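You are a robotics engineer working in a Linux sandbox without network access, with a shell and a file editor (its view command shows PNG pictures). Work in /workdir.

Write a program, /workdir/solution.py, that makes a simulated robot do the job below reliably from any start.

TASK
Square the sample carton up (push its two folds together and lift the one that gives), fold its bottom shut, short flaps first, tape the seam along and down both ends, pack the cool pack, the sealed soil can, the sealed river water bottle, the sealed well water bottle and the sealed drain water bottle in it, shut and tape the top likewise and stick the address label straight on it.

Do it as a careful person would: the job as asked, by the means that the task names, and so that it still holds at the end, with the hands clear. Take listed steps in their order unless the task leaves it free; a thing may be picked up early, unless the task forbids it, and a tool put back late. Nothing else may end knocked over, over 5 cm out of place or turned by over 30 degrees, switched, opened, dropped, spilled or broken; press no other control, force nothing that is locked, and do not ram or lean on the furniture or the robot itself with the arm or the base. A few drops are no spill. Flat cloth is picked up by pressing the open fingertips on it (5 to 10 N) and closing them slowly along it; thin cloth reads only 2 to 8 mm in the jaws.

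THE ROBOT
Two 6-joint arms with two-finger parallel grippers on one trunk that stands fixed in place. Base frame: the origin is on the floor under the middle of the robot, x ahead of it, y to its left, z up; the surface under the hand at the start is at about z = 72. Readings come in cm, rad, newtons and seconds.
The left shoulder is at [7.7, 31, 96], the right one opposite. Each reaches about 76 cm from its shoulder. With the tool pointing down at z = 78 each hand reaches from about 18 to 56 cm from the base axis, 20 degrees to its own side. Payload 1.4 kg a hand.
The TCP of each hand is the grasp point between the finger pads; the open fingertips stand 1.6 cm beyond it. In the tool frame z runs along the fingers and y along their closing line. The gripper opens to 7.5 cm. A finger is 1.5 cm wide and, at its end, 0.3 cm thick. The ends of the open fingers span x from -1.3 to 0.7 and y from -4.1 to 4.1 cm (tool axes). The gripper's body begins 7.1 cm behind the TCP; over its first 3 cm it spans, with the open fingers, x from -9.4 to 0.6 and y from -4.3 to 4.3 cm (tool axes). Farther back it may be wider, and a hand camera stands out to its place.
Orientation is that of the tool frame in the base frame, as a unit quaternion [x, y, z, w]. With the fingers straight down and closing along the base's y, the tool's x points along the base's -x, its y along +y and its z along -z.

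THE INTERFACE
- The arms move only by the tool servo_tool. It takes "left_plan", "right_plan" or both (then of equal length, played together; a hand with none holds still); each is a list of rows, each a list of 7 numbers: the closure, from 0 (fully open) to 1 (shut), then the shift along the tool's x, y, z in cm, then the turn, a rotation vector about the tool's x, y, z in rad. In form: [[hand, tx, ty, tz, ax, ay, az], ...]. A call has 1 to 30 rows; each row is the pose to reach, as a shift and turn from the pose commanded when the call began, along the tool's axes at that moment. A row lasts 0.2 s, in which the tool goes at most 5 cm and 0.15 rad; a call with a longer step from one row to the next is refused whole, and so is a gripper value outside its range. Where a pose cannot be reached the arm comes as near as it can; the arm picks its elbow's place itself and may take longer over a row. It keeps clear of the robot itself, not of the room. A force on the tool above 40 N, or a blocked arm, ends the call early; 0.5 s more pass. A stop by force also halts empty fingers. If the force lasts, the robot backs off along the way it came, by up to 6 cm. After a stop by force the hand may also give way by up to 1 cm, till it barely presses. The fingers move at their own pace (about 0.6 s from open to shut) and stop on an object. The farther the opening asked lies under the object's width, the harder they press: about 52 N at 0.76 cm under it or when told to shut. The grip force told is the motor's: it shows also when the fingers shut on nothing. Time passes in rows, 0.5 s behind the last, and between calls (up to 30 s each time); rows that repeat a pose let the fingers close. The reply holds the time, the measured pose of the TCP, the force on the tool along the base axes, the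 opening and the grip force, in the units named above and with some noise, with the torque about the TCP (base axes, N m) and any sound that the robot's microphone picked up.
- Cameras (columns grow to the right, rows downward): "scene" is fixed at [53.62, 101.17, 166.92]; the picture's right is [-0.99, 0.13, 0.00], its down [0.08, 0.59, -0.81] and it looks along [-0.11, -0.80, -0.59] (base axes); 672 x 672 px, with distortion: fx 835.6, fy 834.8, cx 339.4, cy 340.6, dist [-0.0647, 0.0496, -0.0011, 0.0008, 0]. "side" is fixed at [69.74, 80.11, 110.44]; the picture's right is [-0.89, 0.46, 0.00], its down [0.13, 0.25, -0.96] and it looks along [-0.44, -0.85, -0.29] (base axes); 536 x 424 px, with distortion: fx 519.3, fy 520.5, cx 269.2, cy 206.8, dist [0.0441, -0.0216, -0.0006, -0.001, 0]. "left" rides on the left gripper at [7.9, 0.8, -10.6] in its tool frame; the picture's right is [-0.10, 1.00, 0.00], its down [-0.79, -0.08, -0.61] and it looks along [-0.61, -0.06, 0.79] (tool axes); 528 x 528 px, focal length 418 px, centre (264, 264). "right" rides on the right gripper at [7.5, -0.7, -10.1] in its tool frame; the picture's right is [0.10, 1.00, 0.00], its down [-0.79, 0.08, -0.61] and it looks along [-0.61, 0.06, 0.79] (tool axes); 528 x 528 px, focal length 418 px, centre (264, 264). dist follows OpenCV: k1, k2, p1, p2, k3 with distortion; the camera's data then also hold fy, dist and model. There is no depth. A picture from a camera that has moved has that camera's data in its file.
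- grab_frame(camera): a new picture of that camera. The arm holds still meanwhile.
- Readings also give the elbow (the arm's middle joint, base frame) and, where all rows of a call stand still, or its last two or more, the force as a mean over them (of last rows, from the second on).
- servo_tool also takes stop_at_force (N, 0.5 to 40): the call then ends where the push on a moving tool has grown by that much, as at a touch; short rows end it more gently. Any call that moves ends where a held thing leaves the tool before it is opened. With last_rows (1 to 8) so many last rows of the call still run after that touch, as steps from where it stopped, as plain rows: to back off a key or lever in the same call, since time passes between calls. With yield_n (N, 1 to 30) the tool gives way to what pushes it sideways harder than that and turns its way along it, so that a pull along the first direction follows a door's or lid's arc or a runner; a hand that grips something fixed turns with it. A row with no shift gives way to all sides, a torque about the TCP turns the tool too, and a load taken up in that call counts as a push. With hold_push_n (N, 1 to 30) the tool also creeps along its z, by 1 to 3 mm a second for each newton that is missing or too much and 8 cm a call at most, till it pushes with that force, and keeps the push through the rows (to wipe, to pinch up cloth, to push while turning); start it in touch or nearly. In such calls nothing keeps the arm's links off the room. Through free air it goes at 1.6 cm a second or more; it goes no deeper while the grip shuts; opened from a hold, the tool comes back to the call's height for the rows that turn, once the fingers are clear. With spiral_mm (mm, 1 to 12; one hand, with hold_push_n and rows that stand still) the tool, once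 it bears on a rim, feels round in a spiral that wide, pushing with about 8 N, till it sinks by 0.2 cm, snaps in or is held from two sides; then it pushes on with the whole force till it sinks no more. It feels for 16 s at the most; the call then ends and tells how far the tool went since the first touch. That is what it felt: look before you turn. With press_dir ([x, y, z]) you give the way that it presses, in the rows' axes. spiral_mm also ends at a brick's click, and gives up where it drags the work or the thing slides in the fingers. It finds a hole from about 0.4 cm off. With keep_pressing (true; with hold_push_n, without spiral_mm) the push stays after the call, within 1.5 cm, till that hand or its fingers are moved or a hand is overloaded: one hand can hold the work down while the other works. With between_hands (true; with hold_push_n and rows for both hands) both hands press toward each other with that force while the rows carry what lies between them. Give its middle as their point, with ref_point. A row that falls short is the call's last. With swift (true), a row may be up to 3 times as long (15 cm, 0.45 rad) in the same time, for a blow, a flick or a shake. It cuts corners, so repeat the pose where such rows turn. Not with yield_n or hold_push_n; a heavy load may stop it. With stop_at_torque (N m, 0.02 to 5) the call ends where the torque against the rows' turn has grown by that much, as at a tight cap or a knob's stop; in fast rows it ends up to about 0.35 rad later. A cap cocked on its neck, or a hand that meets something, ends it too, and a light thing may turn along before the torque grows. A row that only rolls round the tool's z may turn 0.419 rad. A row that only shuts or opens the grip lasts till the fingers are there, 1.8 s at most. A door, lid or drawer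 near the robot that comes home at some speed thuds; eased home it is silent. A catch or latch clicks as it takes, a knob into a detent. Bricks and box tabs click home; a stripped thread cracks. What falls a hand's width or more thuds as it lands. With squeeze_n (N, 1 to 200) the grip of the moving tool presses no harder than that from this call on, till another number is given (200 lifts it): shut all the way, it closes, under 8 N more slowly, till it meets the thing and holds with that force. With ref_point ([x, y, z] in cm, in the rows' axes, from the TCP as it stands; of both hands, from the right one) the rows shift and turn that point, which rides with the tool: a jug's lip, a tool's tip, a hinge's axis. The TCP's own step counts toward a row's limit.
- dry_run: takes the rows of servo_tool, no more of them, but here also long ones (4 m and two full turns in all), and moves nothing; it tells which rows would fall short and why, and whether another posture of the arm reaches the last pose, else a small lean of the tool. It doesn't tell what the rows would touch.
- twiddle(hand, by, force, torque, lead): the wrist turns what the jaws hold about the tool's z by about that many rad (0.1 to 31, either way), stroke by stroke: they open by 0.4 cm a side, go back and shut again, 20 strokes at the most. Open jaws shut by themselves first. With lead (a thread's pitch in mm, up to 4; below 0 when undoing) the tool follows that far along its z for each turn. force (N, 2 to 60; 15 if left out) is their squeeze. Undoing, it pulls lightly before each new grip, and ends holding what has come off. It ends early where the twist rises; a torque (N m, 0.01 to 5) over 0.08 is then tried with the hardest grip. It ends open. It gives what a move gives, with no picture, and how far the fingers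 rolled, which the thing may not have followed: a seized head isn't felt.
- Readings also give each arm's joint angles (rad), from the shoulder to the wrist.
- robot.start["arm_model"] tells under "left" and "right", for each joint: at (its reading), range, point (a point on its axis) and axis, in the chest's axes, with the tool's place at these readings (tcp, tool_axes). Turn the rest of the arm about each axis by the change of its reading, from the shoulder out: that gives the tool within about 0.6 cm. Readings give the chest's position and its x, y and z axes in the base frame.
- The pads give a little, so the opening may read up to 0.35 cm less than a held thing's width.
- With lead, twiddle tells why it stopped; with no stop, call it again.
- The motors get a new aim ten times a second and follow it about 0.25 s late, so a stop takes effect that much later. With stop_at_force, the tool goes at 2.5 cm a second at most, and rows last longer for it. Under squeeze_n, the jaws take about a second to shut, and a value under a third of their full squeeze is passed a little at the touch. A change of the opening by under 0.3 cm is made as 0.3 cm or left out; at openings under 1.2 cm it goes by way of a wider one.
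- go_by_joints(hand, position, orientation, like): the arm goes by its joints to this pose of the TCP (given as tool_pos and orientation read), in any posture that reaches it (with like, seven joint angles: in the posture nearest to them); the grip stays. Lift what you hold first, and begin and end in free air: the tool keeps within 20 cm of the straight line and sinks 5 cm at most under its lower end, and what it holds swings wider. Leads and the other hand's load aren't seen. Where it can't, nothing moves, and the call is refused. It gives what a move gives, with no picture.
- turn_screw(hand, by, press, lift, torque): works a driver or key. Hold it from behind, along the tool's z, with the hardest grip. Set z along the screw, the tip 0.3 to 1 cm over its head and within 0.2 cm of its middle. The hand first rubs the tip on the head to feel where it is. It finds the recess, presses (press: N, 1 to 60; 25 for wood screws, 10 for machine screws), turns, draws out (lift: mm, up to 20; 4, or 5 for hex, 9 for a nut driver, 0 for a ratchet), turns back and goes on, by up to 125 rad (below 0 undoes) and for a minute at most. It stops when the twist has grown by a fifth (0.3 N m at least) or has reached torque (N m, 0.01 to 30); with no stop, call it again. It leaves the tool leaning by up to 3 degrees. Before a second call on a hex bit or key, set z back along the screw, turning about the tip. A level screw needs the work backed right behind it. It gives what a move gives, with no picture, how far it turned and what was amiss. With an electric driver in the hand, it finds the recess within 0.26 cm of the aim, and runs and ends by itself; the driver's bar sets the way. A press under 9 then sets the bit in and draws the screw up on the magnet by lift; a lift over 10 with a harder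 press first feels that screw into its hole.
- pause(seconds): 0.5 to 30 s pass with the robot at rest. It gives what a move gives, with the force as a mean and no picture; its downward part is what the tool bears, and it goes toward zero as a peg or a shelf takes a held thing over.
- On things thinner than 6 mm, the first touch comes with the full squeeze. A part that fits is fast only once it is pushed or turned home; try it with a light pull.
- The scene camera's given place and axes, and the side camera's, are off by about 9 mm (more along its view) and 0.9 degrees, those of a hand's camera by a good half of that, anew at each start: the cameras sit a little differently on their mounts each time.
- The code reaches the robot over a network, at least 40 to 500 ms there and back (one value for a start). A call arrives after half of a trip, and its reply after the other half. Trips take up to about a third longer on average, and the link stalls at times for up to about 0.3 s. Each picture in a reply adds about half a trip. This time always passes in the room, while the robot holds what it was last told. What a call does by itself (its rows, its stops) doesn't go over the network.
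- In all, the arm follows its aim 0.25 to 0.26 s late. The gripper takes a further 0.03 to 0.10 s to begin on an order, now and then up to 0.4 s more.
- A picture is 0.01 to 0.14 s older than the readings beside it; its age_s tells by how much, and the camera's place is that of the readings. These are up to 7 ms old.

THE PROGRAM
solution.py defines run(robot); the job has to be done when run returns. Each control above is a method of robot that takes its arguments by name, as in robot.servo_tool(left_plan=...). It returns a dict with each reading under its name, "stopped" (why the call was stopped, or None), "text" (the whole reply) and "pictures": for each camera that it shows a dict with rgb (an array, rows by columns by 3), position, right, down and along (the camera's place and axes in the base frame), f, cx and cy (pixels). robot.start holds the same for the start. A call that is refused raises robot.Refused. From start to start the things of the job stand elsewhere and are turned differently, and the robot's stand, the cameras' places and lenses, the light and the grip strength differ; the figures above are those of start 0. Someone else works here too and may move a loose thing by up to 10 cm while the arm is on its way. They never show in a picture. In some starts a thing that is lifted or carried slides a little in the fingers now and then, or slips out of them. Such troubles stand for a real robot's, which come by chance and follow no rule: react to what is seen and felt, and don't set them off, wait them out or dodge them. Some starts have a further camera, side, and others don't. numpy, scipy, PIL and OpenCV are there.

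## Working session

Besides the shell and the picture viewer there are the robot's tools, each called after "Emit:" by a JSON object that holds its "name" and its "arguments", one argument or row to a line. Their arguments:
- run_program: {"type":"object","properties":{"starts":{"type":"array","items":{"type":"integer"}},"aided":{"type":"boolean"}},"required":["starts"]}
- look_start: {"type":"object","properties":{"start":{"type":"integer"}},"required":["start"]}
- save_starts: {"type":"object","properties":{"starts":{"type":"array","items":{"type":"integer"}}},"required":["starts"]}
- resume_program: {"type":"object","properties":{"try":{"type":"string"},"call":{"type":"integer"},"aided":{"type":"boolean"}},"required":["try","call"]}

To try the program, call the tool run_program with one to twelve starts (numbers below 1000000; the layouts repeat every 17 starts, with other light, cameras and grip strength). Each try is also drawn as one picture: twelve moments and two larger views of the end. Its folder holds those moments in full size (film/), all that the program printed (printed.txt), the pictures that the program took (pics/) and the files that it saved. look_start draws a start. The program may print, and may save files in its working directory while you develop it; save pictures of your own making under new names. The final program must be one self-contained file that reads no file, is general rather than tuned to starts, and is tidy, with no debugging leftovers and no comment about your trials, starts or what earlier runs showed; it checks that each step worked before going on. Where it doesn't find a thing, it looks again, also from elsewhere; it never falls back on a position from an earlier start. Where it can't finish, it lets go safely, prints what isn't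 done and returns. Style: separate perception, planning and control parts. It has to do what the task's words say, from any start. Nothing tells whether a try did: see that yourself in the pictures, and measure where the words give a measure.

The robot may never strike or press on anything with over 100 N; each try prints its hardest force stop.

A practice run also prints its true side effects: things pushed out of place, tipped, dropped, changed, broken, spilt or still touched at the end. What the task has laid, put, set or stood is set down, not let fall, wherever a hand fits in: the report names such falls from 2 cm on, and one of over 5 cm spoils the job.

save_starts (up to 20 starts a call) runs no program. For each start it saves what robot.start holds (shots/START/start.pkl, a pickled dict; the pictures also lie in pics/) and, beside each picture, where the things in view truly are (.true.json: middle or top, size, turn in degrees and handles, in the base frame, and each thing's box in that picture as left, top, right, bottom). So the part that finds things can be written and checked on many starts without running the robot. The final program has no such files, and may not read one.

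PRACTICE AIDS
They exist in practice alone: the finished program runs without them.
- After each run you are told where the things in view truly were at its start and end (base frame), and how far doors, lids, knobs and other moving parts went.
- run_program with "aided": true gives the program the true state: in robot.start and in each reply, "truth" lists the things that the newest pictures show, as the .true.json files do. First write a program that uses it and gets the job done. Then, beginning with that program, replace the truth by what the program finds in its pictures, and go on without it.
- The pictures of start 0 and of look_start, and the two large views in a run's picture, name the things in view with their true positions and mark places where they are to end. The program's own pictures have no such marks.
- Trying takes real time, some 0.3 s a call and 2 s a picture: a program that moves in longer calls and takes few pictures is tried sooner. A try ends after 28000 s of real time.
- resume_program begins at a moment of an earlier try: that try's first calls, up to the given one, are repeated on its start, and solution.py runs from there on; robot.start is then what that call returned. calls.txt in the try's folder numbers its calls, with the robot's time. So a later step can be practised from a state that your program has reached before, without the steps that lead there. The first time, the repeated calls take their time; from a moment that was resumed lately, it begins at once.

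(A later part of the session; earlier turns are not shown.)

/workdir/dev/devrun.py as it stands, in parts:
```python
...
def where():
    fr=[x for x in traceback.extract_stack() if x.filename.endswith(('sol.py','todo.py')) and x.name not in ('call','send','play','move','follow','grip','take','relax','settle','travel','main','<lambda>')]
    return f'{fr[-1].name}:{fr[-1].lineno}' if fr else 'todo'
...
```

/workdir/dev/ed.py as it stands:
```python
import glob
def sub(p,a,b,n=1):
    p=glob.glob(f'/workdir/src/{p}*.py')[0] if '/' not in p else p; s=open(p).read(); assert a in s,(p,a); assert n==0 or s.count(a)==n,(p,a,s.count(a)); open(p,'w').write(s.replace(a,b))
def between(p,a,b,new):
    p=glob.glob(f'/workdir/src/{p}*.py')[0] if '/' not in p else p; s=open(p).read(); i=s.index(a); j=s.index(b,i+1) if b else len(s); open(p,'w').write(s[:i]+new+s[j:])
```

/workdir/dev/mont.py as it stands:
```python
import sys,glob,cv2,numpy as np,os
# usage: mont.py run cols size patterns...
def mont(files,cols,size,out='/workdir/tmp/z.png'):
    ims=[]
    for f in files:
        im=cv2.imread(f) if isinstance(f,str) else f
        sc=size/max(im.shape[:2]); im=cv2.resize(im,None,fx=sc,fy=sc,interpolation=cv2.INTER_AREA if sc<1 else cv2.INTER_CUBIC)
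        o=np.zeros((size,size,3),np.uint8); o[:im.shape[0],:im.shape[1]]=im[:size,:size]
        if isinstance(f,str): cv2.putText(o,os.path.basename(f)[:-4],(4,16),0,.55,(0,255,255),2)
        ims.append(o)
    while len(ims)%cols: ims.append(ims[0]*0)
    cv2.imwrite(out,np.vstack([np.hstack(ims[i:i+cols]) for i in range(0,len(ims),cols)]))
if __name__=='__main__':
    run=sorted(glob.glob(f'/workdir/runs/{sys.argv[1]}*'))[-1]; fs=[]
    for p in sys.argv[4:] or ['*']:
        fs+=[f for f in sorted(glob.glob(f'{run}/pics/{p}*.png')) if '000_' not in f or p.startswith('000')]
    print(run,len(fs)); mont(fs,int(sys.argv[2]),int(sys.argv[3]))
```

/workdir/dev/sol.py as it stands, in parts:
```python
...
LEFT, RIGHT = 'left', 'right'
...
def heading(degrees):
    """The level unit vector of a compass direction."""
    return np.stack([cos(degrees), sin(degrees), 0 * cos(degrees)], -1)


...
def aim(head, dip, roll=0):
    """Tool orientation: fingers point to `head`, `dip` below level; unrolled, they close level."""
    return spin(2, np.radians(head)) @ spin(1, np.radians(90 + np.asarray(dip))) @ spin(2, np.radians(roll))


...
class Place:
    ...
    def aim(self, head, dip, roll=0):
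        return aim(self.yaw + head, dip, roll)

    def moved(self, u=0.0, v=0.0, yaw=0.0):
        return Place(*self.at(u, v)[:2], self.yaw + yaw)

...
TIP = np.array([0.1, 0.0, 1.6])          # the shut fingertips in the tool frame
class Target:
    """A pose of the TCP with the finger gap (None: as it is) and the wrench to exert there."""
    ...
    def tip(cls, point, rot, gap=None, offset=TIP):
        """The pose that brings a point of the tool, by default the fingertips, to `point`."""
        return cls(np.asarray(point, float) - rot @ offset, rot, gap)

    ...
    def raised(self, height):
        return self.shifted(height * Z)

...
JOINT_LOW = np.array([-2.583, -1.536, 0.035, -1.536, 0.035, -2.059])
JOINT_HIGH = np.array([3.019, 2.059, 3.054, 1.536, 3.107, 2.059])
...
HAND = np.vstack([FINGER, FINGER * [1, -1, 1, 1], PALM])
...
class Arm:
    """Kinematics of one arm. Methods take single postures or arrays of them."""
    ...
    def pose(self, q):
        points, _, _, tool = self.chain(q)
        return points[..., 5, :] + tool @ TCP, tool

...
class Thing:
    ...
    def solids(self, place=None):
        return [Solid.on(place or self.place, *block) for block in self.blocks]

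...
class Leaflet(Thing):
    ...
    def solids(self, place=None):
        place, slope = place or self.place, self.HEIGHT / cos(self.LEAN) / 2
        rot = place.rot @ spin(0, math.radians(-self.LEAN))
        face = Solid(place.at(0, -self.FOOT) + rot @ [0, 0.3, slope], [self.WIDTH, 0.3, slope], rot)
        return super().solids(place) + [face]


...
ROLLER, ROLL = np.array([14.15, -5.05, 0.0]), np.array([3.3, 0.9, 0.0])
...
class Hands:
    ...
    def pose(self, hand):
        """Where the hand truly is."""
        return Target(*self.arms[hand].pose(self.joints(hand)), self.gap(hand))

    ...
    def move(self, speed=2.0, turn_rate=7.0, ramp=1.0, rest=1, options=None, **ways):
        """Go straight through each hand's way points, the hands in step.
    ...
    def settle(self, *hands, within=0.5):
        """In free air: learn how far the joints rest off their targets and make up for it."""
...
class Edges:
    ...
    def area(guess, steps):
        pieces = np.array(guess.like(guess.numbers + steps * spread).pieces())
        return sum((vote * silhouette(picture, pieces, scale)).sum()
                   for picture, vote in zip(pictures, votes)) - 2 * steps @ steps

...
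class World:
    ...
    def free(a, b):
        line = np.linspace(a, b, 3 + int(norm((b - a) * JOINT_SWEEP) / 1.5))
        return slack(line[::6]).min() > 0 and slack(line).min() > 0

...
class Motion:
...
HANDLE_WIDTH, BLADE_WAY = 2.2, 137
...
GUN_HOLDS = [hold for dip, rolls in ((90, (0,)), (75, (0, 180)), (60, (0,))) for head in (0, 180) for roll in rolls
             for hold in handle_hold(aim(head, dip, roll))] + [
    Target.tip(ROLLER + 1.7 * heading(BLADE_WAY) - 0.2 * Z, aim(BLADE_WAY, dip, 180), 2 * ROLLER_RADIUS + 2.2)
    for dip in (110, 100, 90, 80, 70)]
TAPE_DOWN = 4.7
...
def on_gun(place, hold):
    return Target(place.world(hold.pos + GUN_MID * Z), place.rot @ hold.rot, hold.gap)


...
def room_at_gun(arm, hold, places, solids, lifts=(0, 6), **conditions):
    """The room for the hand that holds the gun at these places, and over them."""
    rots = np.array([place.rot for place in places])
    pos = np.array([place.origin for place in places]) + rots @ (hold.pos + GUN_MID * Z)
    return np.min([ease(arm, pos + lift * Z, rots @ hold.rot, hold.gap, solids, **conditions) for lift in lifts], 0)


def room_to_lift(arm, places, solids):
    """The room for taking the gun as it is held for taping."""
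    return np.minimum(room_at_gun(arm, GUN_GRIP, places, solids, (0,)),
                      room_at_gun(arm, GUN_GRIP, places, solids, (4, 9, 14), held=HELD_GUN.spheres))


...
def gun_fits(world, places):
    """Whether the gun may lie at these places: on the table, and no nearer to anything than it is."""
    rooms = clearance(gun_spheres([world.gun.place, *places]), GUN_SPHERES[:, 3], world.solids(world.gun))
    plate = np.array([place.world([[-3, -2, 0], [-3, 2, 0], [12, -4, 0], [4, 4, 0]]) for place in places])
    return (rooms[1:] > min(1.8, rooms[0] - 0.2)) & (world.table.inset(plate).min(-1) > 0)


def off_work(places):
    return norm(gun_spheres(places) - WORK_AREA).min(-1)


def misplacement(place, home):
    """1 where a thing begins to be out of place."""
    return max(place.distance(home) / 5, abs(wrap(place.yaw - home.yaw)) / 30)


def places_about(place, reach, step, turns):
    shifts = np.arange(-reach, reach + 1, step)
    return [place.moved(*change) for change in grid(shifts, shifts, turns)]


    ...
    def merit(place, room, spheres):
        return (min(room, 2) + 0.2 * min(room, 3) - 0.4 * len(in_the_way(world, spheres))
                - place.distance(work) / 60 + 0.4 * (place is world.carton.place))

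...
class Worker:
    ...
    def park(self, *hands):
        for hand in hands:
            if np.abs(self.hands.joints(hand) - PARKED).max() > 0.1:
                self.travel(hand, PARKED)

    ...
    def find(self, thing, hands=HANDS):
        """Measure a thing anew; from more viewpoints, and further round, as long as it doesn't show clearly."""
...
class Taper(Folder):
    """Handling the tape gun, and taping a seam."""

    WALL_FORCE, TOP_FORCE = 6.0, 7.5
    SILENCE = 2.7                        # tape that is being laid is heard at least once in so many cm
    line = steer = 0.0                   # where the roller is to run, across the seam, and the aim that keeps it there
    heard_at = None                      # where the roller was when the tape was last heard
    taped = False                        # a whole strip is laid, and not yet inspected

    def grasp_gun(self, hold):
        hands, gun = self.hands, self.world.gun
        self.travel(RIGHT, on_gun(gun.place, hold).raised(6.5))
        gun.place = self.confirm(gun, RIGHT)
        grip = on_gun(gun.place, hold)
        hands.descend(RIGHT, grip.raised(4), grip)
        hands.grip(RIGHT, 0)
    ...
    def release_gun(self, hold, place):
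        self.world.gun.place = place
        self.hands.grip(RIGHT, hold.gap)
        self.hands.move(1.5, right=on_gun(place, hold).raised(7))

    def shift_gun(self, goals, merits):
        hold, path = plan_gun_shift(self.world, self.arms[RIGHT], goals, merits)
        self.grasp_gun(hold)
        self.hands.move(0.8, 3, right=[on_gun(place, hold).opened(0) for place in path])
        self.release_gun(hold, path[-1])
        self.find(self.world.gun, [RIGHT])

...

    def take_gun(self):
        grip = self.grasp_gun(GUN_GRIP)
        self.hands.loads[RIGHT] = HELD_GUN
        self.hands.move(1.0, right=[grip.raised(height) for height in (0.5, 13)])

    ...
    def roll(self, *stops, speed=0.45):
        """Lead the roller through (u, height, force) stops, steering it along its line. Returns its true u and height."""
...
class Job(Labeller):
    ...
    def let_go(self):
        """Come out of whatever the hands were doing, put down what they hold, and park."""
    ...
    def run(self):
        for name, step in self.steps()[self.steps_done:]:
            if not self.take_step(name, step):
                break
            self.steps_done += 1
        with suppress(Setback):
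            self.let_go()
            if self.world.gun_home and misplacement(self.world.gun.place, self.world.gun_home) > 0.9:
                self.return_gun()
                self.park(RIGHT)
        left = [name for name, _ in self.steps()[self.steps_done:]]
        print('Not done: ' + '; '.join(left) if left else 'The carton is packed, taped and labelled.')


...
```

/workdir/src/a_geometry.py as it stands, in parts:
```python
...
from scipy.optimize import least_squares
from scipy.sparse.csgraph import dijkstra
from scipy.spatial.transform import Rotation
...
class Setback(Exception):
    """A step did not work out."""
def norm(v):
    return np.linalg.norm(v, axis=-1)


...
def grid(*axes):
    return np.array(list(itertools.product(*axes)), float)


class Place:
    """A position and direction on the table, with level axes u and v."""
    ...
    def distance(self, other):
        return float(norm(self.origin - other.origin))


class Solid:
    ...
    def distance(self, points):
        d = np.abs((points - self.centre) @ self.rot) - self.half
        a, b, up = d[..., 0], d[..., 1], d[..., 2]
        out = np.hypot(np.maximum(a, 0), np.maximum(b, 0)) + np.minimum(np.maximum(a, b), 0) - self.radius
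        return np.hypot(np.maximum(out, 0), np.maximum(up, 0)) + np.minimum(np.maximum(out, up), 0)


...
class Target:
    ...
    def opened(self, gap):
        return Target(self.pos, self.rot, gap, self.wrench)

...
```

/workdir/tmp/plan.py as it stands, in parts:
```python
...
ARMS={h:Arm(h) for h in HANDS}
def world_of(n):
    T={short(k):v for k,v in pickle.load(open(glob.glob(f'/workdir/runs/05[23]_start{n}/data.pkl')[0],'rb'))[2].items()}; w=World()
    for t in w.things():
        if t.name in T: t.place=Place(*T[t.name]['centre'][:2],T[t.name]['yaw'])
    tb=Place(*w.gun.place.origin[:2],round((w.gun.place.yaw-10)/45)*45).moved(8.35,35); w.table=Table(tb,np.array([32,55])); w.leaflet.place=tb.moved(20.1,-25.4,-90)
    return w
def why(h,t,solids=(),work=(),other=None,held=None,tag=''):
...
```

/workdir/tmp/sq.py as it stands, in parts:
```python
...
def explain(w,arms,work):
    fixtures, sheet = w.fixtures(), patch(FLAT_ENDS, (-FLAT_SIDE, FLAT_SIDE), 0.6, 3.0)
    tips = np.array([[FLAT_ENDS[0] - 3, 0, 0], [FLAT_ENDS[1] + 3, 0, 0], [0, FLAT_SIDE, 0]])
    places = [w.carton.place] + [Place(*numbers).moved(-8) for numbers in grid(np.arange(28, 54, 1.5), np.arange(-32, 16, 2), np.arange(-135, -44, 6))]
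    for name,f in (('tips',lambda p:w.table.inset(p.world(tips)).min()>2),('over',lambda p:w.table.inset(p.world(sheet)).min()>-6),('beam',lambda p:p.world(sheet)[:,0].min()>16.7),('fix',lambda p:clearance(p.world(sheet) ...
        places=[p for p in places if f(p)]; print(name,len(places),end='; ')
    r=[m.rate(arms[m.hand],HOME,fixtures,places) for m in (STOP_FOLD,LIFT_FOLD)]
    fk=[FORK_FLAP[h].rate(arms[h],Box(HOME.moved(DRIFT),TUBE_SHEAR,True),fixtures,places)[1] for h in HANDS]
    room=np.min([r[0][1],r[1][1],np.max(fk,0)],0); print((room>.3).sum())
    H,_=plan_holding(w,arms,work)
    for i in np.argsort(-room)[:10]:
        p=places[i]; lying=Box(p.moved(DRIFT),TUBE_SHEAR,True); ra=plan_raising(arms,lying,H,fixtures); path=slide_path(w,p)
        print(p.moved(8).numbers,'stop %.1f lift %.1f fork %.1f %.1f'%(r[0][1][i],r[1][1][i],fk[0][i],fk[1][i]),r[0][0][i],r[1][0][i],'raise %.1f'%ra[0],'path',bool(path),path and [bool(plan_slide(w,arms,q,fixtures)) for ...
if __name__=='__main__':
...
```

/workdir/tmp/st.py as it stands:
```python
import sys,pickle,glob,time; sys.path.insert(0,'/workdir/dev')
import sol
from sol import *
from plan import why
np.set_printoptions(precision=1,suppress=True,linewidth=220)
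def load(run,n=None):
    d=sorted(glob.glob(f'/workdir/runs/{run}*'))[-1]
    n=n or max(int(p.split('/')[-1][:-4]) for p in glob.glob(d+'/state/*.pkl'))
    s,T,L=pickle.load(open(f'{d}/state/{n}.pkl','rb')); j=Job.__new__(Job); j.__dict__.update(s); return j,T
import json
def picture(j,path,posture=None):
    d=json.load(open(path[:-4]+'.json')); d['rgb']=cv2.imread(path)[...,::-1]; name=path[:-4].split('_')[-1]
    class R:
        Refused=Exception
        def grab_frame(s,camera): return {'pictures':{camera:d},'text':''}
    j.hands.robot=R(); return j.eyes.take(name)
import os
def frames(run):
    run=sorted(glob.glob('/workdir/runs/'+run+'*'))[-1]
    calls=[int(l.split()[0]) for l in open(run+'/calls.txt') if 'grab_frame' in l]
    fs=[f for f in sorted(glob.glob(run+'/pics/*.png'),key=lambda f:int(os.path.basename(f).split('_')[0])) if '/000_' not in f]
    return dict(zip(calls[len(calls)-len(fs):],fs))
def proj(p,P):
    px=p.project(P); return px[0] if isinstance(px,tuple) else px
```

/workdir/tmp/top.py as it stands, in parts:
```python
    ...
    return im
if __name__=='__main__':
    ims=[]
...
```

```bash
cd /workdir/runs; for d in 1[123]*_start*; do [ -f $d/log.txt ] && awk -v d=$d '/find tape gun/{if(s){match($0,/\[[^]]*\]/); print d, p, "->", substr($0,RSTART,RLENGTH), s; s=""} match($0,/\[[^]]*\]/); p=substr($0,RSTART,RLENGTH)} /grasp_gun/{a=$4" "$7} /shift_gun/{s=a" => "$4" "$5" "$6" "$7}' $d/log.txt; done | sed 's/  */ /g' | cut -c1-150 | uniq -w 30 | head -70
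```

```text
122_start4 [ 5.6 -50.9 350.6] -> [ 5.5 -51.1 354.3] 18,-57,75 g2.3 => 18,-56,75 e0.0,-0.2,-0.0 a1 g2.3
122_start4 [ 4.9 -50.7 354.8] -> [ 6.4 -47.4 323.1] 18,-56,75 g2.3 => 15,-58,75 e-0.5,-0.3,-0.2 a1 g2.3
123_start17 [ 3.9 -50.3 324.6] -> [ 1.7 -52.4 346.9] 12,-62,75 g2.3 => 13,-60,75 e-0.3,0.3,-0.2 a1 g2.3
123_start18 [ 1.5 -47.6 326.6] -> [ -4.1 -52.1 345.5] 10,-59,75 g2.3 => 7,-59,75 e-0.0,0.2,-0.0 a1 g2.3
123_start20 [ 1.4 -48. 325.7] -> [ -1.8 -51.4 353.4] 10,-59,75 g2.3 => 11,-58,75 e-0.2,0.4,-0.2 a1 g2.3
123_start22 [ 1.9 -47.2 324.1] -> [ -1.6 -51. 350.6] 10,-58,75 g2.3 => 11,-57,75 e-0.3,0.0,-0.1 a1 g2.3
126_start24 [ 44.8 -26.9 11.3] -> [ 45.2 -36.3 41.6] 33,-31,73 g2.2 => 37,-46,73 e-0.1,0.2,-0.1 a0 g2.2
126_start24 [ 45. -36.1 41.4] -> [ 44.9 -27.7 10.9] 37,-46,73 g2.2 => 33,-31,73 e-0.2,-0.5,0.1 a1 g2.2
126_start25 [ 4.5 -50. 326.2] -> [ 3.1 -52.2 346.9] 14,-61,75 g2.3 => 14,-60,75 e-0.1,0.2,0.0 a1 g2.3
126_start28 [ -5. -51.4 325. ] -> [ -6.4 -52.4 344.8] 4,-62,75 g2.3 => 6,-60,75 e-0.4,0.2,-0.1 a2 g2.3
126_start28 [ -5.7 -52.1 346.2] -> [ -6.4 -52. 327.8] 7,-59,75 g2.4 => 3,-62,75 e-0.5,-0.5,0.2 a2 g2.3
126_start30 [ 9.6 -47. 326.9] -> [ 7.6 -57.2 383.9] 18,-57,75 g2.3 => 20,-55,75 e0.1,-0.3,-0.0 a1 g1.4
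126_start30 [ 7.6 -57.2 383.9] -> [ 7. -52.2 358.6] 3,-61,73 g2.2 => 1,-53,73 e-0.1,-0.4,-0.1 a1 g2.2
126_start30 [ 5.9 -52.8 357.6] -> [ 7.8 -47.8 324.5] 19,-57,75 g2.3 => 16,-58,75 e-0.1,-0.5,-0.1 a2 g2.3
126_start33 [ 3.4 -57.4 324. ] -> [ 2.6 -57.5 332.4] -7,-53,73 g2.2 => -9,-55,73 e-0.1,-0.1,0.3 a1 g2.2
126_start34 [ 4. -50.8 325.9] -> [ 1.1 -53.1 347. ] 13,-63,75 g2.4 => 14,-61,75 e-0.2,0.1,-0.2 a1 g2.4
126_start35 [ 2. -48. 327.3] -> [ -2.9 -51. 355.7] 11,-59,75 g2.3 => 10,-56,75 e-0.4,0.4,-0.2 a2 g2.3
126_start35 [ -2.9 -50.8 354.6] -> [ 0.4 -48.4 324.6] 10,-56,75 g2.3 => 9,-59,75 e-0.5,-0.5,0.1 a2 g2.3
126_start39 [ 1.8 -47.1 325.7] -> [ -1.2 -51.2 353.2] 10,-58,75 g2.3 => 11,-57,75 e-0.1,0.0,-0.2 a1 g2.3
126_start39 [ -1.2 -51.3 353.1] -> [ 0.7 -48.4 328. ] 11,-57,75 g2.3 => 10,-58,75 e-0.5,-0.4,0.4 a2 g2.3
132_start36 [ 12. -50.7 325.4] -> [ 9.3 -59. 373.8] 20,-61,75 g2.3 => 22,-59,75 e-0.4,0.2,-0.2 a2 g1.4
132_start36 [ 9.3 -59. 373.8] -> [ 10.1 -54. 355.6] 4,-62,73 g2.2 => 5,-55,73 e-0.1,-0.2,-0.1 a1 g2.2
132_start36 [ 10. -54.3 351.8] -> [ 9.4 -55.8 346.3] 23,-60,75 g2.3 => 20,-61,75 e0.1,-0.4,-0.1 a1 g1.4
132_start36 [ 9.4 -55.8 346.3] -> [ 9.2 -55.7 346.6] 21,-63,75 g2.3 => 20,-61,75 e-0.1,-0.4,-0.2 a1 g1.4
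132_start36 [ 9.2 -55.7 346.6] -> [ 9.2 -55.6 346.8] 21,-63,75 g2.3 => 20,-61,75 e-0.1,-0.2,-0.2 a1 g1.4
132_start36 [ 9.1 -55.8 346.2] -> [ 9.2 -55.7 345.7] 21,-62,75 g2.3 => 20,-61,75 e-0.1,-0.3,-0.2 a1 g1.4
132_start36 [ 8.6 -61.3 367. ] -> [ 9.1 -55.5 345.9] 22,-63,75 g2.2 => 20,-61,75 e-0.1,-0.1,-0.2 a1 g1.4
132_start36 [ 9.1 -55.5 345.9] -> [ 9. -55.5 345.6] 21,-62,75 g2.3 => 20,-61,75 e-0.1,-0.2,-0.2 a1 g1.4
132_start36 [ 9. -55.5 345.6] -> [ 9. -55.7 345.5] 21,-62,75 g2.3 => 20,-61,75 e-0.1,-0.3,-0.2 a1 g1.4
132_start36 [ 9. -55.9 346.1] -> [ 8.9 -55.8 345.5] 21,-63,75 g2.2 => 20,-61,75 e-0.2,-0.3,-0.2 a1 g1.4
132_start36 [ 8.9 -55.8 345.5] -> [ 9.2 -55.8 345.9] 21,-63,75 g2.3 => 20,-61,75 e-0.0,-0.3,-0.2 a1 g1.4
132_start36 [ 9.2 -55.8 345.9] -> [ 9. -55.8 345.8] 21,-62,75 g2.3 => 20,-61,75 e-0.2,-0.4,-0.1 a1 g1.4
132_start36 [ 8.8 -55.9 346.1] -> [ 8.9 -55.6 345.6] 21,-63,75 g2.3 => 20,-61,75 e-0.2,-0.1,-0.2 a1 g1.4
132_start36 [ 8.9 -55.6 345.6] -> [ 8.9 -55.3 345.5] 21,-62,75 g2.3 => 20,-61,75 e-0.3,0.1,-0.3 a1 g1.4
132_start36 [ 8.9 -55.3 345.5] -> [ 8.9 -55.8 345.9] 21,-62,75 g2.2 => 20,-61,75 e-0.2,-0.3,-0.1 a1 g1.4
132_start37 [ 1.2 -47.8 324.9] -> [ -4.3 -52.1 336.1] 10,-59,75 g2.3 => 6,-61,75 e0.1,0.3,-0.0 a1 g2.3
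132_start37 [ -4.2 -51.8 336.1] -> [ -2.8 -52.6 355.5] 6,-61,75 g2.4 => 10,-58,75 e-0.2,-0.0,-0.1 a1 g2.4
132_start37 [ -1.2 -52.9 355.6] -> [ 0.1 -48.6 330.3] 12,-58,75 g2.4 => 10,-58,75 e-0.3,-0.5,0.1 a2 g2.4
132_start38 [ 8.6 -46.9 328.2] -> [ 3.4 -51.1 347.8] 17,-58,75 g2.4 => 15,-59,75 e0.1,0.4,-0.1 a1 g2.4
132_start38 [ 3.4 -51.1 347.8] -> [ 5.1 -51.4 357.8] 15,-58,75 g2.4 => 18,-56,75 e-0.2,0.0,-0.2 a1 g2.4
132_start38 [ 6.1 -51.4 357.1] -> [ 6.9 -47.4 326.1] 19,-56,75 g2.4 => 15,-58,75 e-0.2,-0.4,0.0 a1 g2.4
132_start40 [ 20.3 -43.6 324.9] -> [ 20.9 -44.9 278.3] 29,-54,75 g2.3 => 20,-57,75 e0.1,-0.5,0.1 a1 g1.4
132_start40 [ 15.6 -45.6 299.3] -> [ 26.3 -45.7 278. ] 19,-59,75 g2.3 => 25,-60,75 e-0.3,0.4,-0.1 a1 g2.3
132_start40 [ 26.3 -45.7 278. ] -> [ 26.7 -45.7 277. ] 24,-59,75 g2.3 => 25,-60,75 e-0.6,0.3,-0.1 a1 g2.3
132_start40 [ 26.7 -45.7 277. ] -> [ 26.9 -45.6 276.5] 24,-59,75 g2.3 => 25,-60,75 e-0.5,0.4,-0.1 a1 g2.3
132_start40 [ 26.9 -45.6 276.5] -> [ 26.9 -45.7 276.4] 24,-59,75 g2.3 => 25,-60,75 e-0.5,0.4,0.0 a1 g2.3
132_start40 [ 26.7 -45.8 276.5] -> [ 19.7 -42. 316. ] 24,-59,75 g2.3 => 27,-54,75 e-0.1,0.0,-0.2 a0 g2.3
132_start41 [ 44.4 -26.9 11.5] -> [ 35.8 -33.4 -54.6] 37,-30,73 g2.2 => 30,-27,73 e0.3,-0.0,-0.0 a1 g2.2
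132_start42 [ 4.7 -50. 326.1] -> [ 2.2 -52.8 353.4] 14,-61,75 g2.3 => 15,-58,75 e-0.1,0.0,-0.1 a1 g2.3
132_start42 [ 2.1 -51.8 353. ] -> [ 4.1 -49.8 329.4] 15,-58,75 g2.4 => 13,-60,75 e-0.2,-0.3,0.1 a1 g2.3
132_start43 [ 48.5 -33.3 10. ] -> [ 47.5 -41.2 39.1] 37,-37,73 g2.2 => 40,-51,73 e-0.4,0.2,0.1 a1 g2.2
132_start43 [ 48. -41.9 36.5] -> [ 48.6 -34.7 15.7] 40,-50,73 g2.2 => 37,-39,73 e0.2,-0.2,0.1 a1 g2.2
132_start48 [ 14.7 -47.5 326.6] -> [ 11.3 -51.4 354.4] 23,-59,75 g2.3 => 24,-57,75 e-0.2,0.1,-0.1 a1 g2.3
132_start48 [ 11.4 -51.1 354.2] -> [ 14.2 -48.1 330.6] 24,-57,75 g2.3 => 23,-58,75 e-0.3,-0.5,-0.1 a1 g2.3
132_start49 [ 48.1 -56.2 11.6] -> [ 46.4 -55.9 19.5] 37,-60,73 g2.2 => 35,-62,73 e0.3,0.1,0.2 a1 g2.2
132_start51 [ 3.9 -50.7 325.1] -> [ 1.5 -52.4 342.9] 13,-62,75 g2.4 => 13,-61,75 e-0.3,0.0,-0.0 a1 g2.4
132_start51 [ 3.8 -53.1 343.9] -> [ 3.6 -50.7 327.6] 15,-61,75 g2.3 => 12,-61,75 e-0.3,-0.5,0.1 a1 g2.3
132_start52 [ 2. -48.2 326.6] -> [ -2.2 -50.2 348.5] 11,-59,75 g2.4 => 10,-57,75 e0.1,-0.3,0.1 a1 g2.4
132_start52 [ -2.2 -50.2 348.5] -> [ -2.7 -50.8 352.5] 10,-57,75 g2.3 => 10,-57,75 e-0.2,0.2,0.0 a1 g2.3
132_start52 [ -2.8 -50.9 352.3] -> [ 0.6 -48.2 323.5] 10,-56,75 g2.4 => 9,-59,75 e-0.4,-0.3,0.0 a1 g2.3
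132_start56 [ 1.8 -47.3 324.5] -> [ -1.8 -51.1 351. ] 10,-58,75 g2.3 => 11,-57,75 e-0.4,0.1,-0.1 a1 g2.3
132_start56 [ -1.8 -50.9 350.8] -> [ 1.1 -47.7 326.3] 11,-57,75 g2.3 => 10,-58,75 e-0.3,-0.6,-0.0 a2 g2.3
```

```bash
cd /workdir/tmp; cat > g8.py <<'EOF'
from st import *
import re
for run in ('132_start36','132_start40','132_start37','132_start38','132_start42','132_start48','126_start30','132_start51','132_start52'):
    d=f'/workdir/runs/{run}'; F=pickle.load(open(d+'/free.pkl','rb'))
    L=[l for l in open(d+'/log.txt') if ' shift_gun:' in l]
    Q=[f for f in F if f[4].startswith('shift_gun')]
    a=Arm(RIGHT)
    print(run,[(round(float(np.degrees(np.arctan2(-a.pose(f[1])[1][2,2],a.pose(f[1])[1][2,0]))))," ".join(l.split()[6:7])) for f,l in zip(Q,L)][:7])
print([round(float(np.degrees(np.arctan2(-h.rot[2,2],h.rot[2,0])))) for h in GUN_HOLDS])
print(HAND[HAND[:,1]>=0][:14], TIP)
EOF
python3 g8.py
```

```text
132_start36 [(109, 'g1.4'), (89, 'g2.2'), (109, 'g1.4'), (109, 'g1.4'), (109, 'g1.4'), (109, 'g1.4'), (109, 'g1.4')]
132_start40 [(110, 'g1.4'), (109, 'g2.3'), (109, 'g2.3'), (109, 'g2.3'), (109, 'g2.3'), (107, 'g2.3')]
132_start37 [(99, 'g2.3'), (100, 'g2.4'), (99, 'g2.4')]
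132_start38 [(99, 'g2.4'), (100, 'g2.4'), (100, 'g2.4')]
132_start42 [(109, 'g2.3'), (100, 'g2.3')]
132_start48 [(102, 'g2.3'), (101, 'g2.3')]
126_start30 [(98, 'g1.4'), (89, 'g2.2'), (97, 'g2.3')]
132_start51 [(109, 'g2.4'), (110, 'g2.3')]
132_start52 [(101, 'g2.4'), (99, 'g2.3'), (98, 'g2.3')]
[90, 90, 105, 75, 105, 120, 120, 110, 100, 90, 80, 70]
[[ 0.1  0.2  1.1  0.5]
 [-0.1  0.3  0.2  0.8]
 [-1.4  0.3 -0.3  0.6]
 [-0.3  0.5 -1.2  1. ]
 [-2.4  0.5 -1.4  0.9]
 [-0.6  0.9 -2.9  1.4]
 [-3.   0.8 -3.   1.3]
 [-5.2  0.8 -3.4  1.1]
 [-7.3  1.  -4.4  1.1]
 [-0.8  1.4 -5.   1.7]
 [-3.5  1.4 -5.   1.7]
 [-6.2  1.4 -5.4  1.6]
 [-8.4  1.5 -5.2  1.3]
 [-0.9  2.  -6.6  1.7]] [0.1 0.  1.6]
```

```bash
cd /workdir; cat dev/at.py | head -30; python3 dev/at.py 132_start36 757 763 3 520 right
```

```text
# at.py RUN first last cols size [cams] : pictures taken between two calls, cropped about the box
import sys,glob,json,re; sys.path.insert(0,'/workdir/dev')
from mont import *; from base import load
run=sorted(glob.glob(f'/workdir/runs/{sys.argv[1]}*'))[-1]; a,b=map(int,sys.argv[2:4])
calls=[int(l.split()[0]) for l in open(run+'/calls.txt') if 'grab_frame' in l]
fs=[f for f in sorted(glob.glob(run+'/pics/*.png'),key=lambda f:int(os.path.basename(f).split('_')[0])) if '/000_' not in f]
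calls=calls[len(calls)-len(fs):]; ims=[]; cams=sys.argv[6].split(',') if len(sys.argv)>6 else None
for n,f in zip(calls,fs):
    cam=f.split('_')[-1][:-4]
    if a<=n<=b and (not cams or cam in cams):
        im=cv2.imread(f)
        if len(sys.argv)>7:
            P=np.array(sys.argv[7:10],float); c=load(f[:-4]); s=int(c.K[0,0]*float(sys.argv[10])/np.linalg.norm(P-c.pos)); im=cv2.getRectSubPix(im,(2*s,2*s),tuple(map(float,c.proj(P))))
        im=cv2.resize(im,(int(sys.argv[5]),)*2,interpolation=cv2.INTER_CUBIC); cv2.putText(im,f'{n} {cam}',(4,16),0,.55,(0,255,255),2); ims.append(im)
print(len(ims)); os.system('rm -f /workdir/tmp/z.png'); mont(ims,int(sys.argv[4]),int(sys.argv[5]))
2
```

View /workdir/tmp/z.png

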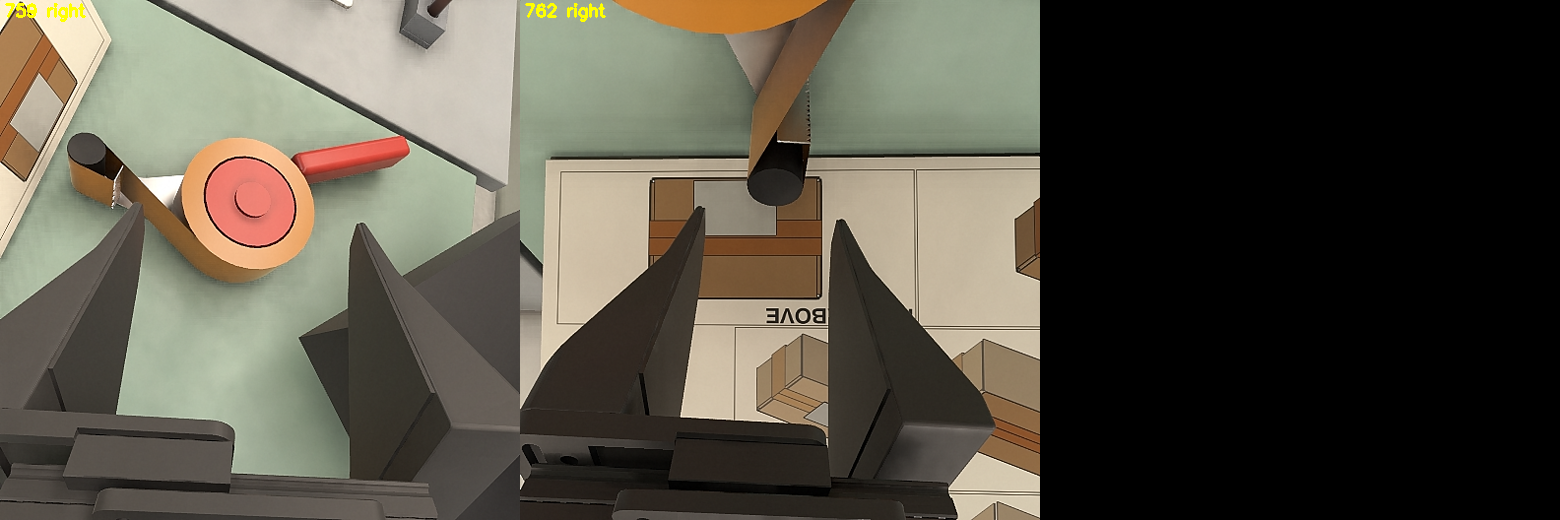

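```bash
cd /workdir/tmp; cat > g9.py <<'EOF'
from plan import *
arm=ARMS[RIGHT]
W=[world_of(n) for n in (0,1,2,4,6,10,11,14,16)]
for w in W: w.leaflet.place=w.leaflet.place.moved(-1,-.3)
for dip,off,dz in ((110,1.7,.2),(110,.9,1),(110,1.2,1),(100,1.7,.2),(100,1.3,1),(95,1.3,1),(90,1.7,.2),(90,1.7,1),(90,1,1),(90,.4,1),(80,1,1)):
    h=Target.tip(ROLLER+off*heading(BLADE_WAY)-dz*Z,aim(BLADE_WAY,dip,180),4.6)
    print(dip,off,dz,np.array([room_at_gun(arm,h,[w.gun.place],w.solids(w.gun))[0] for w in W]))
w=W[5]
for dip in (110,100,90):
  h=Target.tip(ROLLER+1.3*heading(BLADE_WAY)-1*Z,aim(BLADE_WAY,dip,180),4.6)
  for up in (0,6): why(RIGHT,on_gun(w.gun.place,h).raised(up),w.solids(w.gun),tag=(dip,up))
print(np.degrees(JOINT_LOW),np.degrees(JOINT_HIGH))
EOF
python3 g9.py
```

```text
110 1.7 0.2 [ 2.7 -0.9  3.  -0.9  3.2 -1.6  2.7  2.5  3.2]
110 0.9 1 [ 2.2 -0.1  2.2 -0.1  2.2 -1.4  2.2  2.2  2.2]
110 1.2 1 [ 2.5 -0.4  2.5 -0.4  2.5 -1.5  2.5  2.5  2.5]
100 1.7 0.2 [ 1.6  1.3  1.6  1.3  1.6 -0.6  1.6  1.6  1.6]
100 1.3 1 [ 0.9  0.9  0.9  0.9  0.9 -1.   0.9  0.9  0.9]
95 1.3 1 [ 0.   0.   0.   0.   0.  -0.4  0.   0.   0. ]
90 1.7 0.2 [-0.1 -0.1 -0.1 -0.1 -0.1 -0.1 -0.1 -0.1 -0.1]
90 1.7 1 [-0.5 -0.5 -0.5 -0.5 -0.5 -0.5 -0.5 -0.5 -0.5]
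90 1 1 [-1. -1. -1. -1. -1. -1. -1. -1. -1.]
90 0.4 1 [-1.4 -1.4 -1.4 -1.4 -1.4 -1.4 -1.4 -1.4 -1.4]
80 1 1 [-1.5 -1.5 -1.5 -1.5 -1.9 -1.8 -1.5 -1.7 -1.5]
    (110, 0) {'trunk': -1.5, 'solids': 2.5, 'all': -1.5} [-49.  11. 156.  -4. 100.  28.]
    (110, 6) {'trunk': 0.8, 'all': 0.8} [-49.  -5. 150.  17. 100.  28.]
    (100, 0) {'trunk': -1.0, 'solids': 0.9, 'all': -1.0} [-53.  16. 146.   9.  94.  25.]
    (100, 6) {'trunk': 1.9, 'all': 1.9} [-53.   3. 141.  27.  94.  25.]
    (90, 0) {'trunk': 0.3, 'solids': -0.8, 'all': -0.8} [-56.  23. 136.  21.  90.  22.]
    (90, 6) {'trunk': 2.9, 'solids': 2.2, 'all': 2.2} [-56.  12. 132.  36.  90.  22.]
[-148.  -88.    2.  -88.    2. -118.] [173. 118. 175.  88. 178. 118.]
```

```bash
cd /workdir/dev; head -20 ../src/a_geometry.py | grep import; python3 - <<'EOF'
from ed import *
between('g_gun','def places_about(',None,'''class GunLattice:
    """The places to which the gun might be slid, in even steps from where it lies."""

    STEP, COUNTS = np.array([1.5, 1.5, 7.5]), (14, 14, 14)

    def __init__(self, world, arm):
        self.arm, self.home, self.solids = arm, world.gun_home, world.solids(world.gun)
        steps = grid(*(np.arange(-count, count + 1) for count in self.COUNTS))
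        places = [Place(*numbers) for numbers in world.gun.place.numbers + steps * self.STEP]
        here = ~steps.any(1)
        kept = here | (gun_fits(world, places) & [place.distance(self.home) < 19 for place in places])
        self.places, self.start = list(itertools.compress(places, kept)), np.flatnonzero(here[kept])[0]
        self.index = np.where(kept, np.cumsum(kept) - 1, -1).reshape(2 * np.array(self.COUNTS) + 1)
        self.misplacement = np.array([misplacement(place, self.home) for place in self.places])

    def neighbours(self):
        """For each kind of step: its length, the places that it leads from, and those that it leads to."""
        framed = np.pad(self.index, 1, constant_values=-1)
        for step in grid(*[(-1, 0, 1)] * 3).astype(int):
            other = np.roll(framed, step, (0, 1, 2))
            both = (framed >= 0) & (other >= 0)
            if step.any():
                yield norm(step), framed[both], other[both]

    def readiness(self):
        """The merits of the places for taking the gun as taping needs it: near its own, and off the work area."""
        rooms = room_to_lift(self.arm, self.places, self.solids)
        worst = rooms.copy()
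        for length, here, there in self.neighbours():
            if length == 1:
                worst[here] = np.minimum(worst[here], rooms[there])
        rooms = np.minimum(0.6 * rooms + 0.4 * np.maximum(worst, -3), 2.2)
        return np.where(rooms > 0, 1.5 * rooms + np.minimum(off_work(self.places), 30) / 4 - self.misplacement, -np.inf)

    def plan_shift(self, merits, slippery=()):
        """The first hold on the easiest way to the best place, and the places through which it slides the gun."""
        def strain(room):
            return np.where(room > -1.2, np.maximum(0, 1.5 - room) ** 2, np.inf)

        count, steps, links = len(self.places), list(self.neighbours()), []
        for layer, hold in enumerate(GUN_HOLDS, 1):
            low, high = (room_at_gun(self.arm, hold, self.places, self.solids, (lift,)) for lift in (0, 6))
            free, sliding = np.arange(count), 0.04 + 0.03 * strain(low)
            taking = 0.8 + 0.015 * layer + 0.1 * strain(np.minimum(low, high)) + slippery.count(hold)
            links.append((taking, free, free + layer * count))
            links += [(length * (sliding[here] + sliding[there]) / 2, here + layer * count, there + layer * count)
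                      for length, here, there in steps]
        cost, here, there = map(np.concatenate, zip(*links))
        able = np.isfinite(cost)
        graph = csr_matrix((cost[able], (here[able], there[able])), shape=[count * (1 + len(GUN_HOLDS))] * 2)
        costs, before = dijkstra(graph, directed=False, indices=self.start, return_predecessors=True)
        merits = np.where(np.arange(count) == self.start, -np.inf, merits - costs[:count])
        if merits.max() == -np.inf:
            raise Setback('no way to shift the tape gun')
        way = [merits.argmax()]
        while way[0] != self.start:
            way.insert(0, before[way[0]])
        leg = list(itertools.takewhile(lambda node: node >= count, way[1:]))
        return GUN_HOLDS[leg[0] // count - 1], [self.places[node % count] for node in leg]
''')
sub('f_','''    Target.tip(ROLLER + 1.7 * heading(BLADE_WAY) - 0.2 * Z, aim(BLADE_WAY, dip, 180), 2 * ROLLER_RADIUS + 2.2)
    for dip in (110, 100, 90, 80, 70)]''','''    Target.tip(ROLLER + beyond * heading(BLADE_WAY) - below * Z, aim(BLADE_WAY, dip, 180), 2 * ROLLER_RADIUS + 2.2)
    for dip, beyond, below in ((108, 1.0, 0.9), (100, 1.4, 0.5), (94, 1.6, 0.3), (88, 1.7, 0.2))]''')
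between('n_','    def shift_gun(','    def take_gun(','''    def shift_gun(self, lattice, merits):
        """Slide the gun, with one hold, toward the place of most merit."""
        hold, path = lattice.plan_shift(merits, self.slippery)
        self.slippery += (hold,)
        self.grasp_gun(hold)
        self.hands.move(0.8, 3, right=[on_gun(place, hold).opened(0) for place in path])
        self.hands.settle(RIGHT, within=0.4)
        if self.hands.gap(RIGHT) > hold.gap - 2.7:
            self.slippery = self.slippery[:-1]
        self.release_gun(hold, path[-1])
        self.find(self.world.gun, [RIGHT])

    def stage_gun(self):
        """Slide the gun to where the hand can take it as taping needs it. Returns whether it lies there."""
        world, arm = self.world, self.arms[RIGHT]
        self.find(world.gun, [RIGHT])
        world.gun_home = world.gun_home or world.gun.place
        for shifts, least in enumerate((0.6, 0.3, 0, -0.3, -0.6)):
            ready = room_to_lift(arm, [world.gun.place], world.solids(world.gun))[0] > least
            if ready and (shifts or self.work or off_work([world.gun.place]) > 24):
                return True
            lattice = GunLattice(world, arm)
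            merits = lattice.readiness()
            if merits.max() < (-np.inf if self.work else 5) or shifts == 4:
                break
            self.shift_gun(lattice, merits)
        return False

    def return_gun(self):
        """Slide the gun back to its own place."""
        world = self.world
        self.find(world.gun, [RIGHT])
        for limit in (0.45, 0.65, 0.7, 0.75):
            if misplacement(world.gun.place, world.gun_home) > limit:
                lattice = GunLattice(world, self.arms[RIGHT])
                self.shift_gun(lattice, -3 * lattice.misplacement - 20 * np.maximum(0, lattice.misplacement - 0.45))
        if misplacement(world.gun.place, world.gun_home) > 0.9:
            raise Setback('the tape gun is not back in its place')

''')
sub('n_','''    taped = False     ''','''    slippery = ()                        # the holds that the gun has slipped from
    taped = False     ''')
sub('z_','''                self.return_gun()
                self.park(RIGHT)
''','''                self.return_gun()
        with suppress(Setback):
            self.let_go()
''')
sub('a_','from scipy.sparse.csgraph import dijkstra','from scipy.sparse import csr_matrix\nfrom scipy.sparse.csgraph import dijkstra')
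EOF
./build; cd ../tmp; cat > g4.py <<'EOF'
from top import *
def hp(h): return GUN_HOLDS.index(h)
def stage(w,arm,work=None,ex=None):
    for k in range(4):
        r=room_to_lift(arm,[w.gun.place],w.solids(w.gun))[0]
        if r>.6 and (k or work or off_work([w.gun.place])>24): return True
        t=time.time(); L=GunLattice(w,arm); m=L.readiness()
        if m.max()<(-99 if work else 5): print('  none',round(m.max(),1),end=''); return False
        hold,path=L.plan_shift(m); w.gun.place=path[-1]
        print('  | t%.0f m%.1f'%(time.time()-t,m.max()),'h',hp(hold),len(path),path[-1].numbers,'lift %.1f'%room_to_lift(arm,[w.gun.place],w.solids(w.gun))[0],'min %.1f'%room_at_gun(arm,hold,path,w.solids(w.gun),(0,)).min(),'off %.0f'%off_work([w.gun.place])[0],end='')
def back(w,arm):
    for limit in (0.45,0.65,0.7,0.75):
        if misplacement(w.gun.place,w.gun_home)>limit:
            L=GunLattice(w,arm); hold,path=L.plan_shift(-3*L.misplacement-20*np.maximum(0,L.misplacement-.45)); w.gun.place=path[-1]
            print('  | back h',hp(hold),len(path),'mis %.2f'%misplacement(w.gun.place,w.gun_home),'min %.1f'%room_at_gun(arm,hold,path,w.solids(w.gun),(0,)).min(),end='')
if __name__=='__main__':
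  for n in map(int,sys.argv[1:]):
    w=world_of(n); w.gun_home=w.gun.place; arm=ARMS[RIGHT]; w.leaflet.place=w.leaflet.place.moved(-1,-.3)
    print(n,w.gun.place.numbers,end='')
    if not stage(w,arm):
        w.items=[]; w.carton=Box(Place(42,-10,-60),90); w.carton.angles=dict(zip(SIDES,(80,45,80,45.))); stage(w,arm,1)
    back(w,arm); print(flush=True)
EOF
(python3 g4.py 0 1 2 4 6 7 > a.txt 2>&1 &) ; python3 g4.py 9 10 11 14 15 16 > b.txt 2>&1; sleep 5; cat a.txt b.txt
```

```text
import itertools
import math
from contextlib import suppress
from functools import partial
import cv2
import numpy as np
from scipy.optimize import least_squares
from scipy.sparse.csgraph import dijkstra
from scipy.spatial.transform import Rotation
0 [  4.7 -50.8 -35. ]  | t4 m10.0 h 7 4 [  1.7 -53.8 -12.5] lift 3.2 min 2.0 off 58  | back h 7 4 mis 0.00 min 2.0
1 [  1.1 -47.2 -35. ]  | t3 m9.1 h 8 5 [ -4.9 -51.7 -12.5] lift 2.6 min 1.2 off 61  | back h 8 5 mis 0.00 min 1.2
2 [ 11.7 -50.8 -35. ]  | t4 m9.8 h 7 5 [ 10.2 -53.8  -5. ] lift 3.6 min 2.0 off 52  | back h 7 5 mis 0.00 min 2.0
4 [  8.2 -47.2 -35. ]  | t5 m8.8 h 8 8 [  8.2 -53.2  17.5] lift 2.6 min 1.0 off 50  | back h 8 8 mis 0.00 min 1.0
6 [ 18.8 -43.7 -35. ]  | t5 m8.8 h 7 9 [ 20.3 -49.7  25. ] lift 2.9 min 1.9 off 41  | back h 7 9 mis 0.00 min 1.9
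9 [ 49.2 -32.6  10. ]  | t3 m8.6 h 0 7 [ 49.2 -41.6  40. ] lift 3.6 min 3.7 off 28  | back h 0 7 mis 0.00 min 3.7
10 [ 11.7 -36.6 -35. ]  none 4.6  | t5 m4.6 h 9 13 [ 20.7 -44.1  55. ] lift 0.7 min 0.2 off 30  | back h 9 13 mis 0.00 min 0.2
11 [ -2.4 -50.8 -35. ]  | t3 m10.1 h 7 4 [ -5.4 -52.3 -12.5] lift 2.7 min 2.0 off 61  | back h 7 4 mis 0.00 min 2.0
14 [ 15.3 -47.2 -35. ]  | t6 m9.1 h 7 9 [ 15.3 -53.2  17.5] lift 2.9 min 0.9 off 47  | back h 7 8 mis 0.00 min 1.7
15 [ 49.2 -57.6  10. ]  | t2 m10.3 h 0 3 [ 49.2 -57.6  25. ] lift 3.6 min 5.8 off 45  | back h 0 3 mis 0.00 min 5.8
16 [  4.7 -57.8 -35. ]
```

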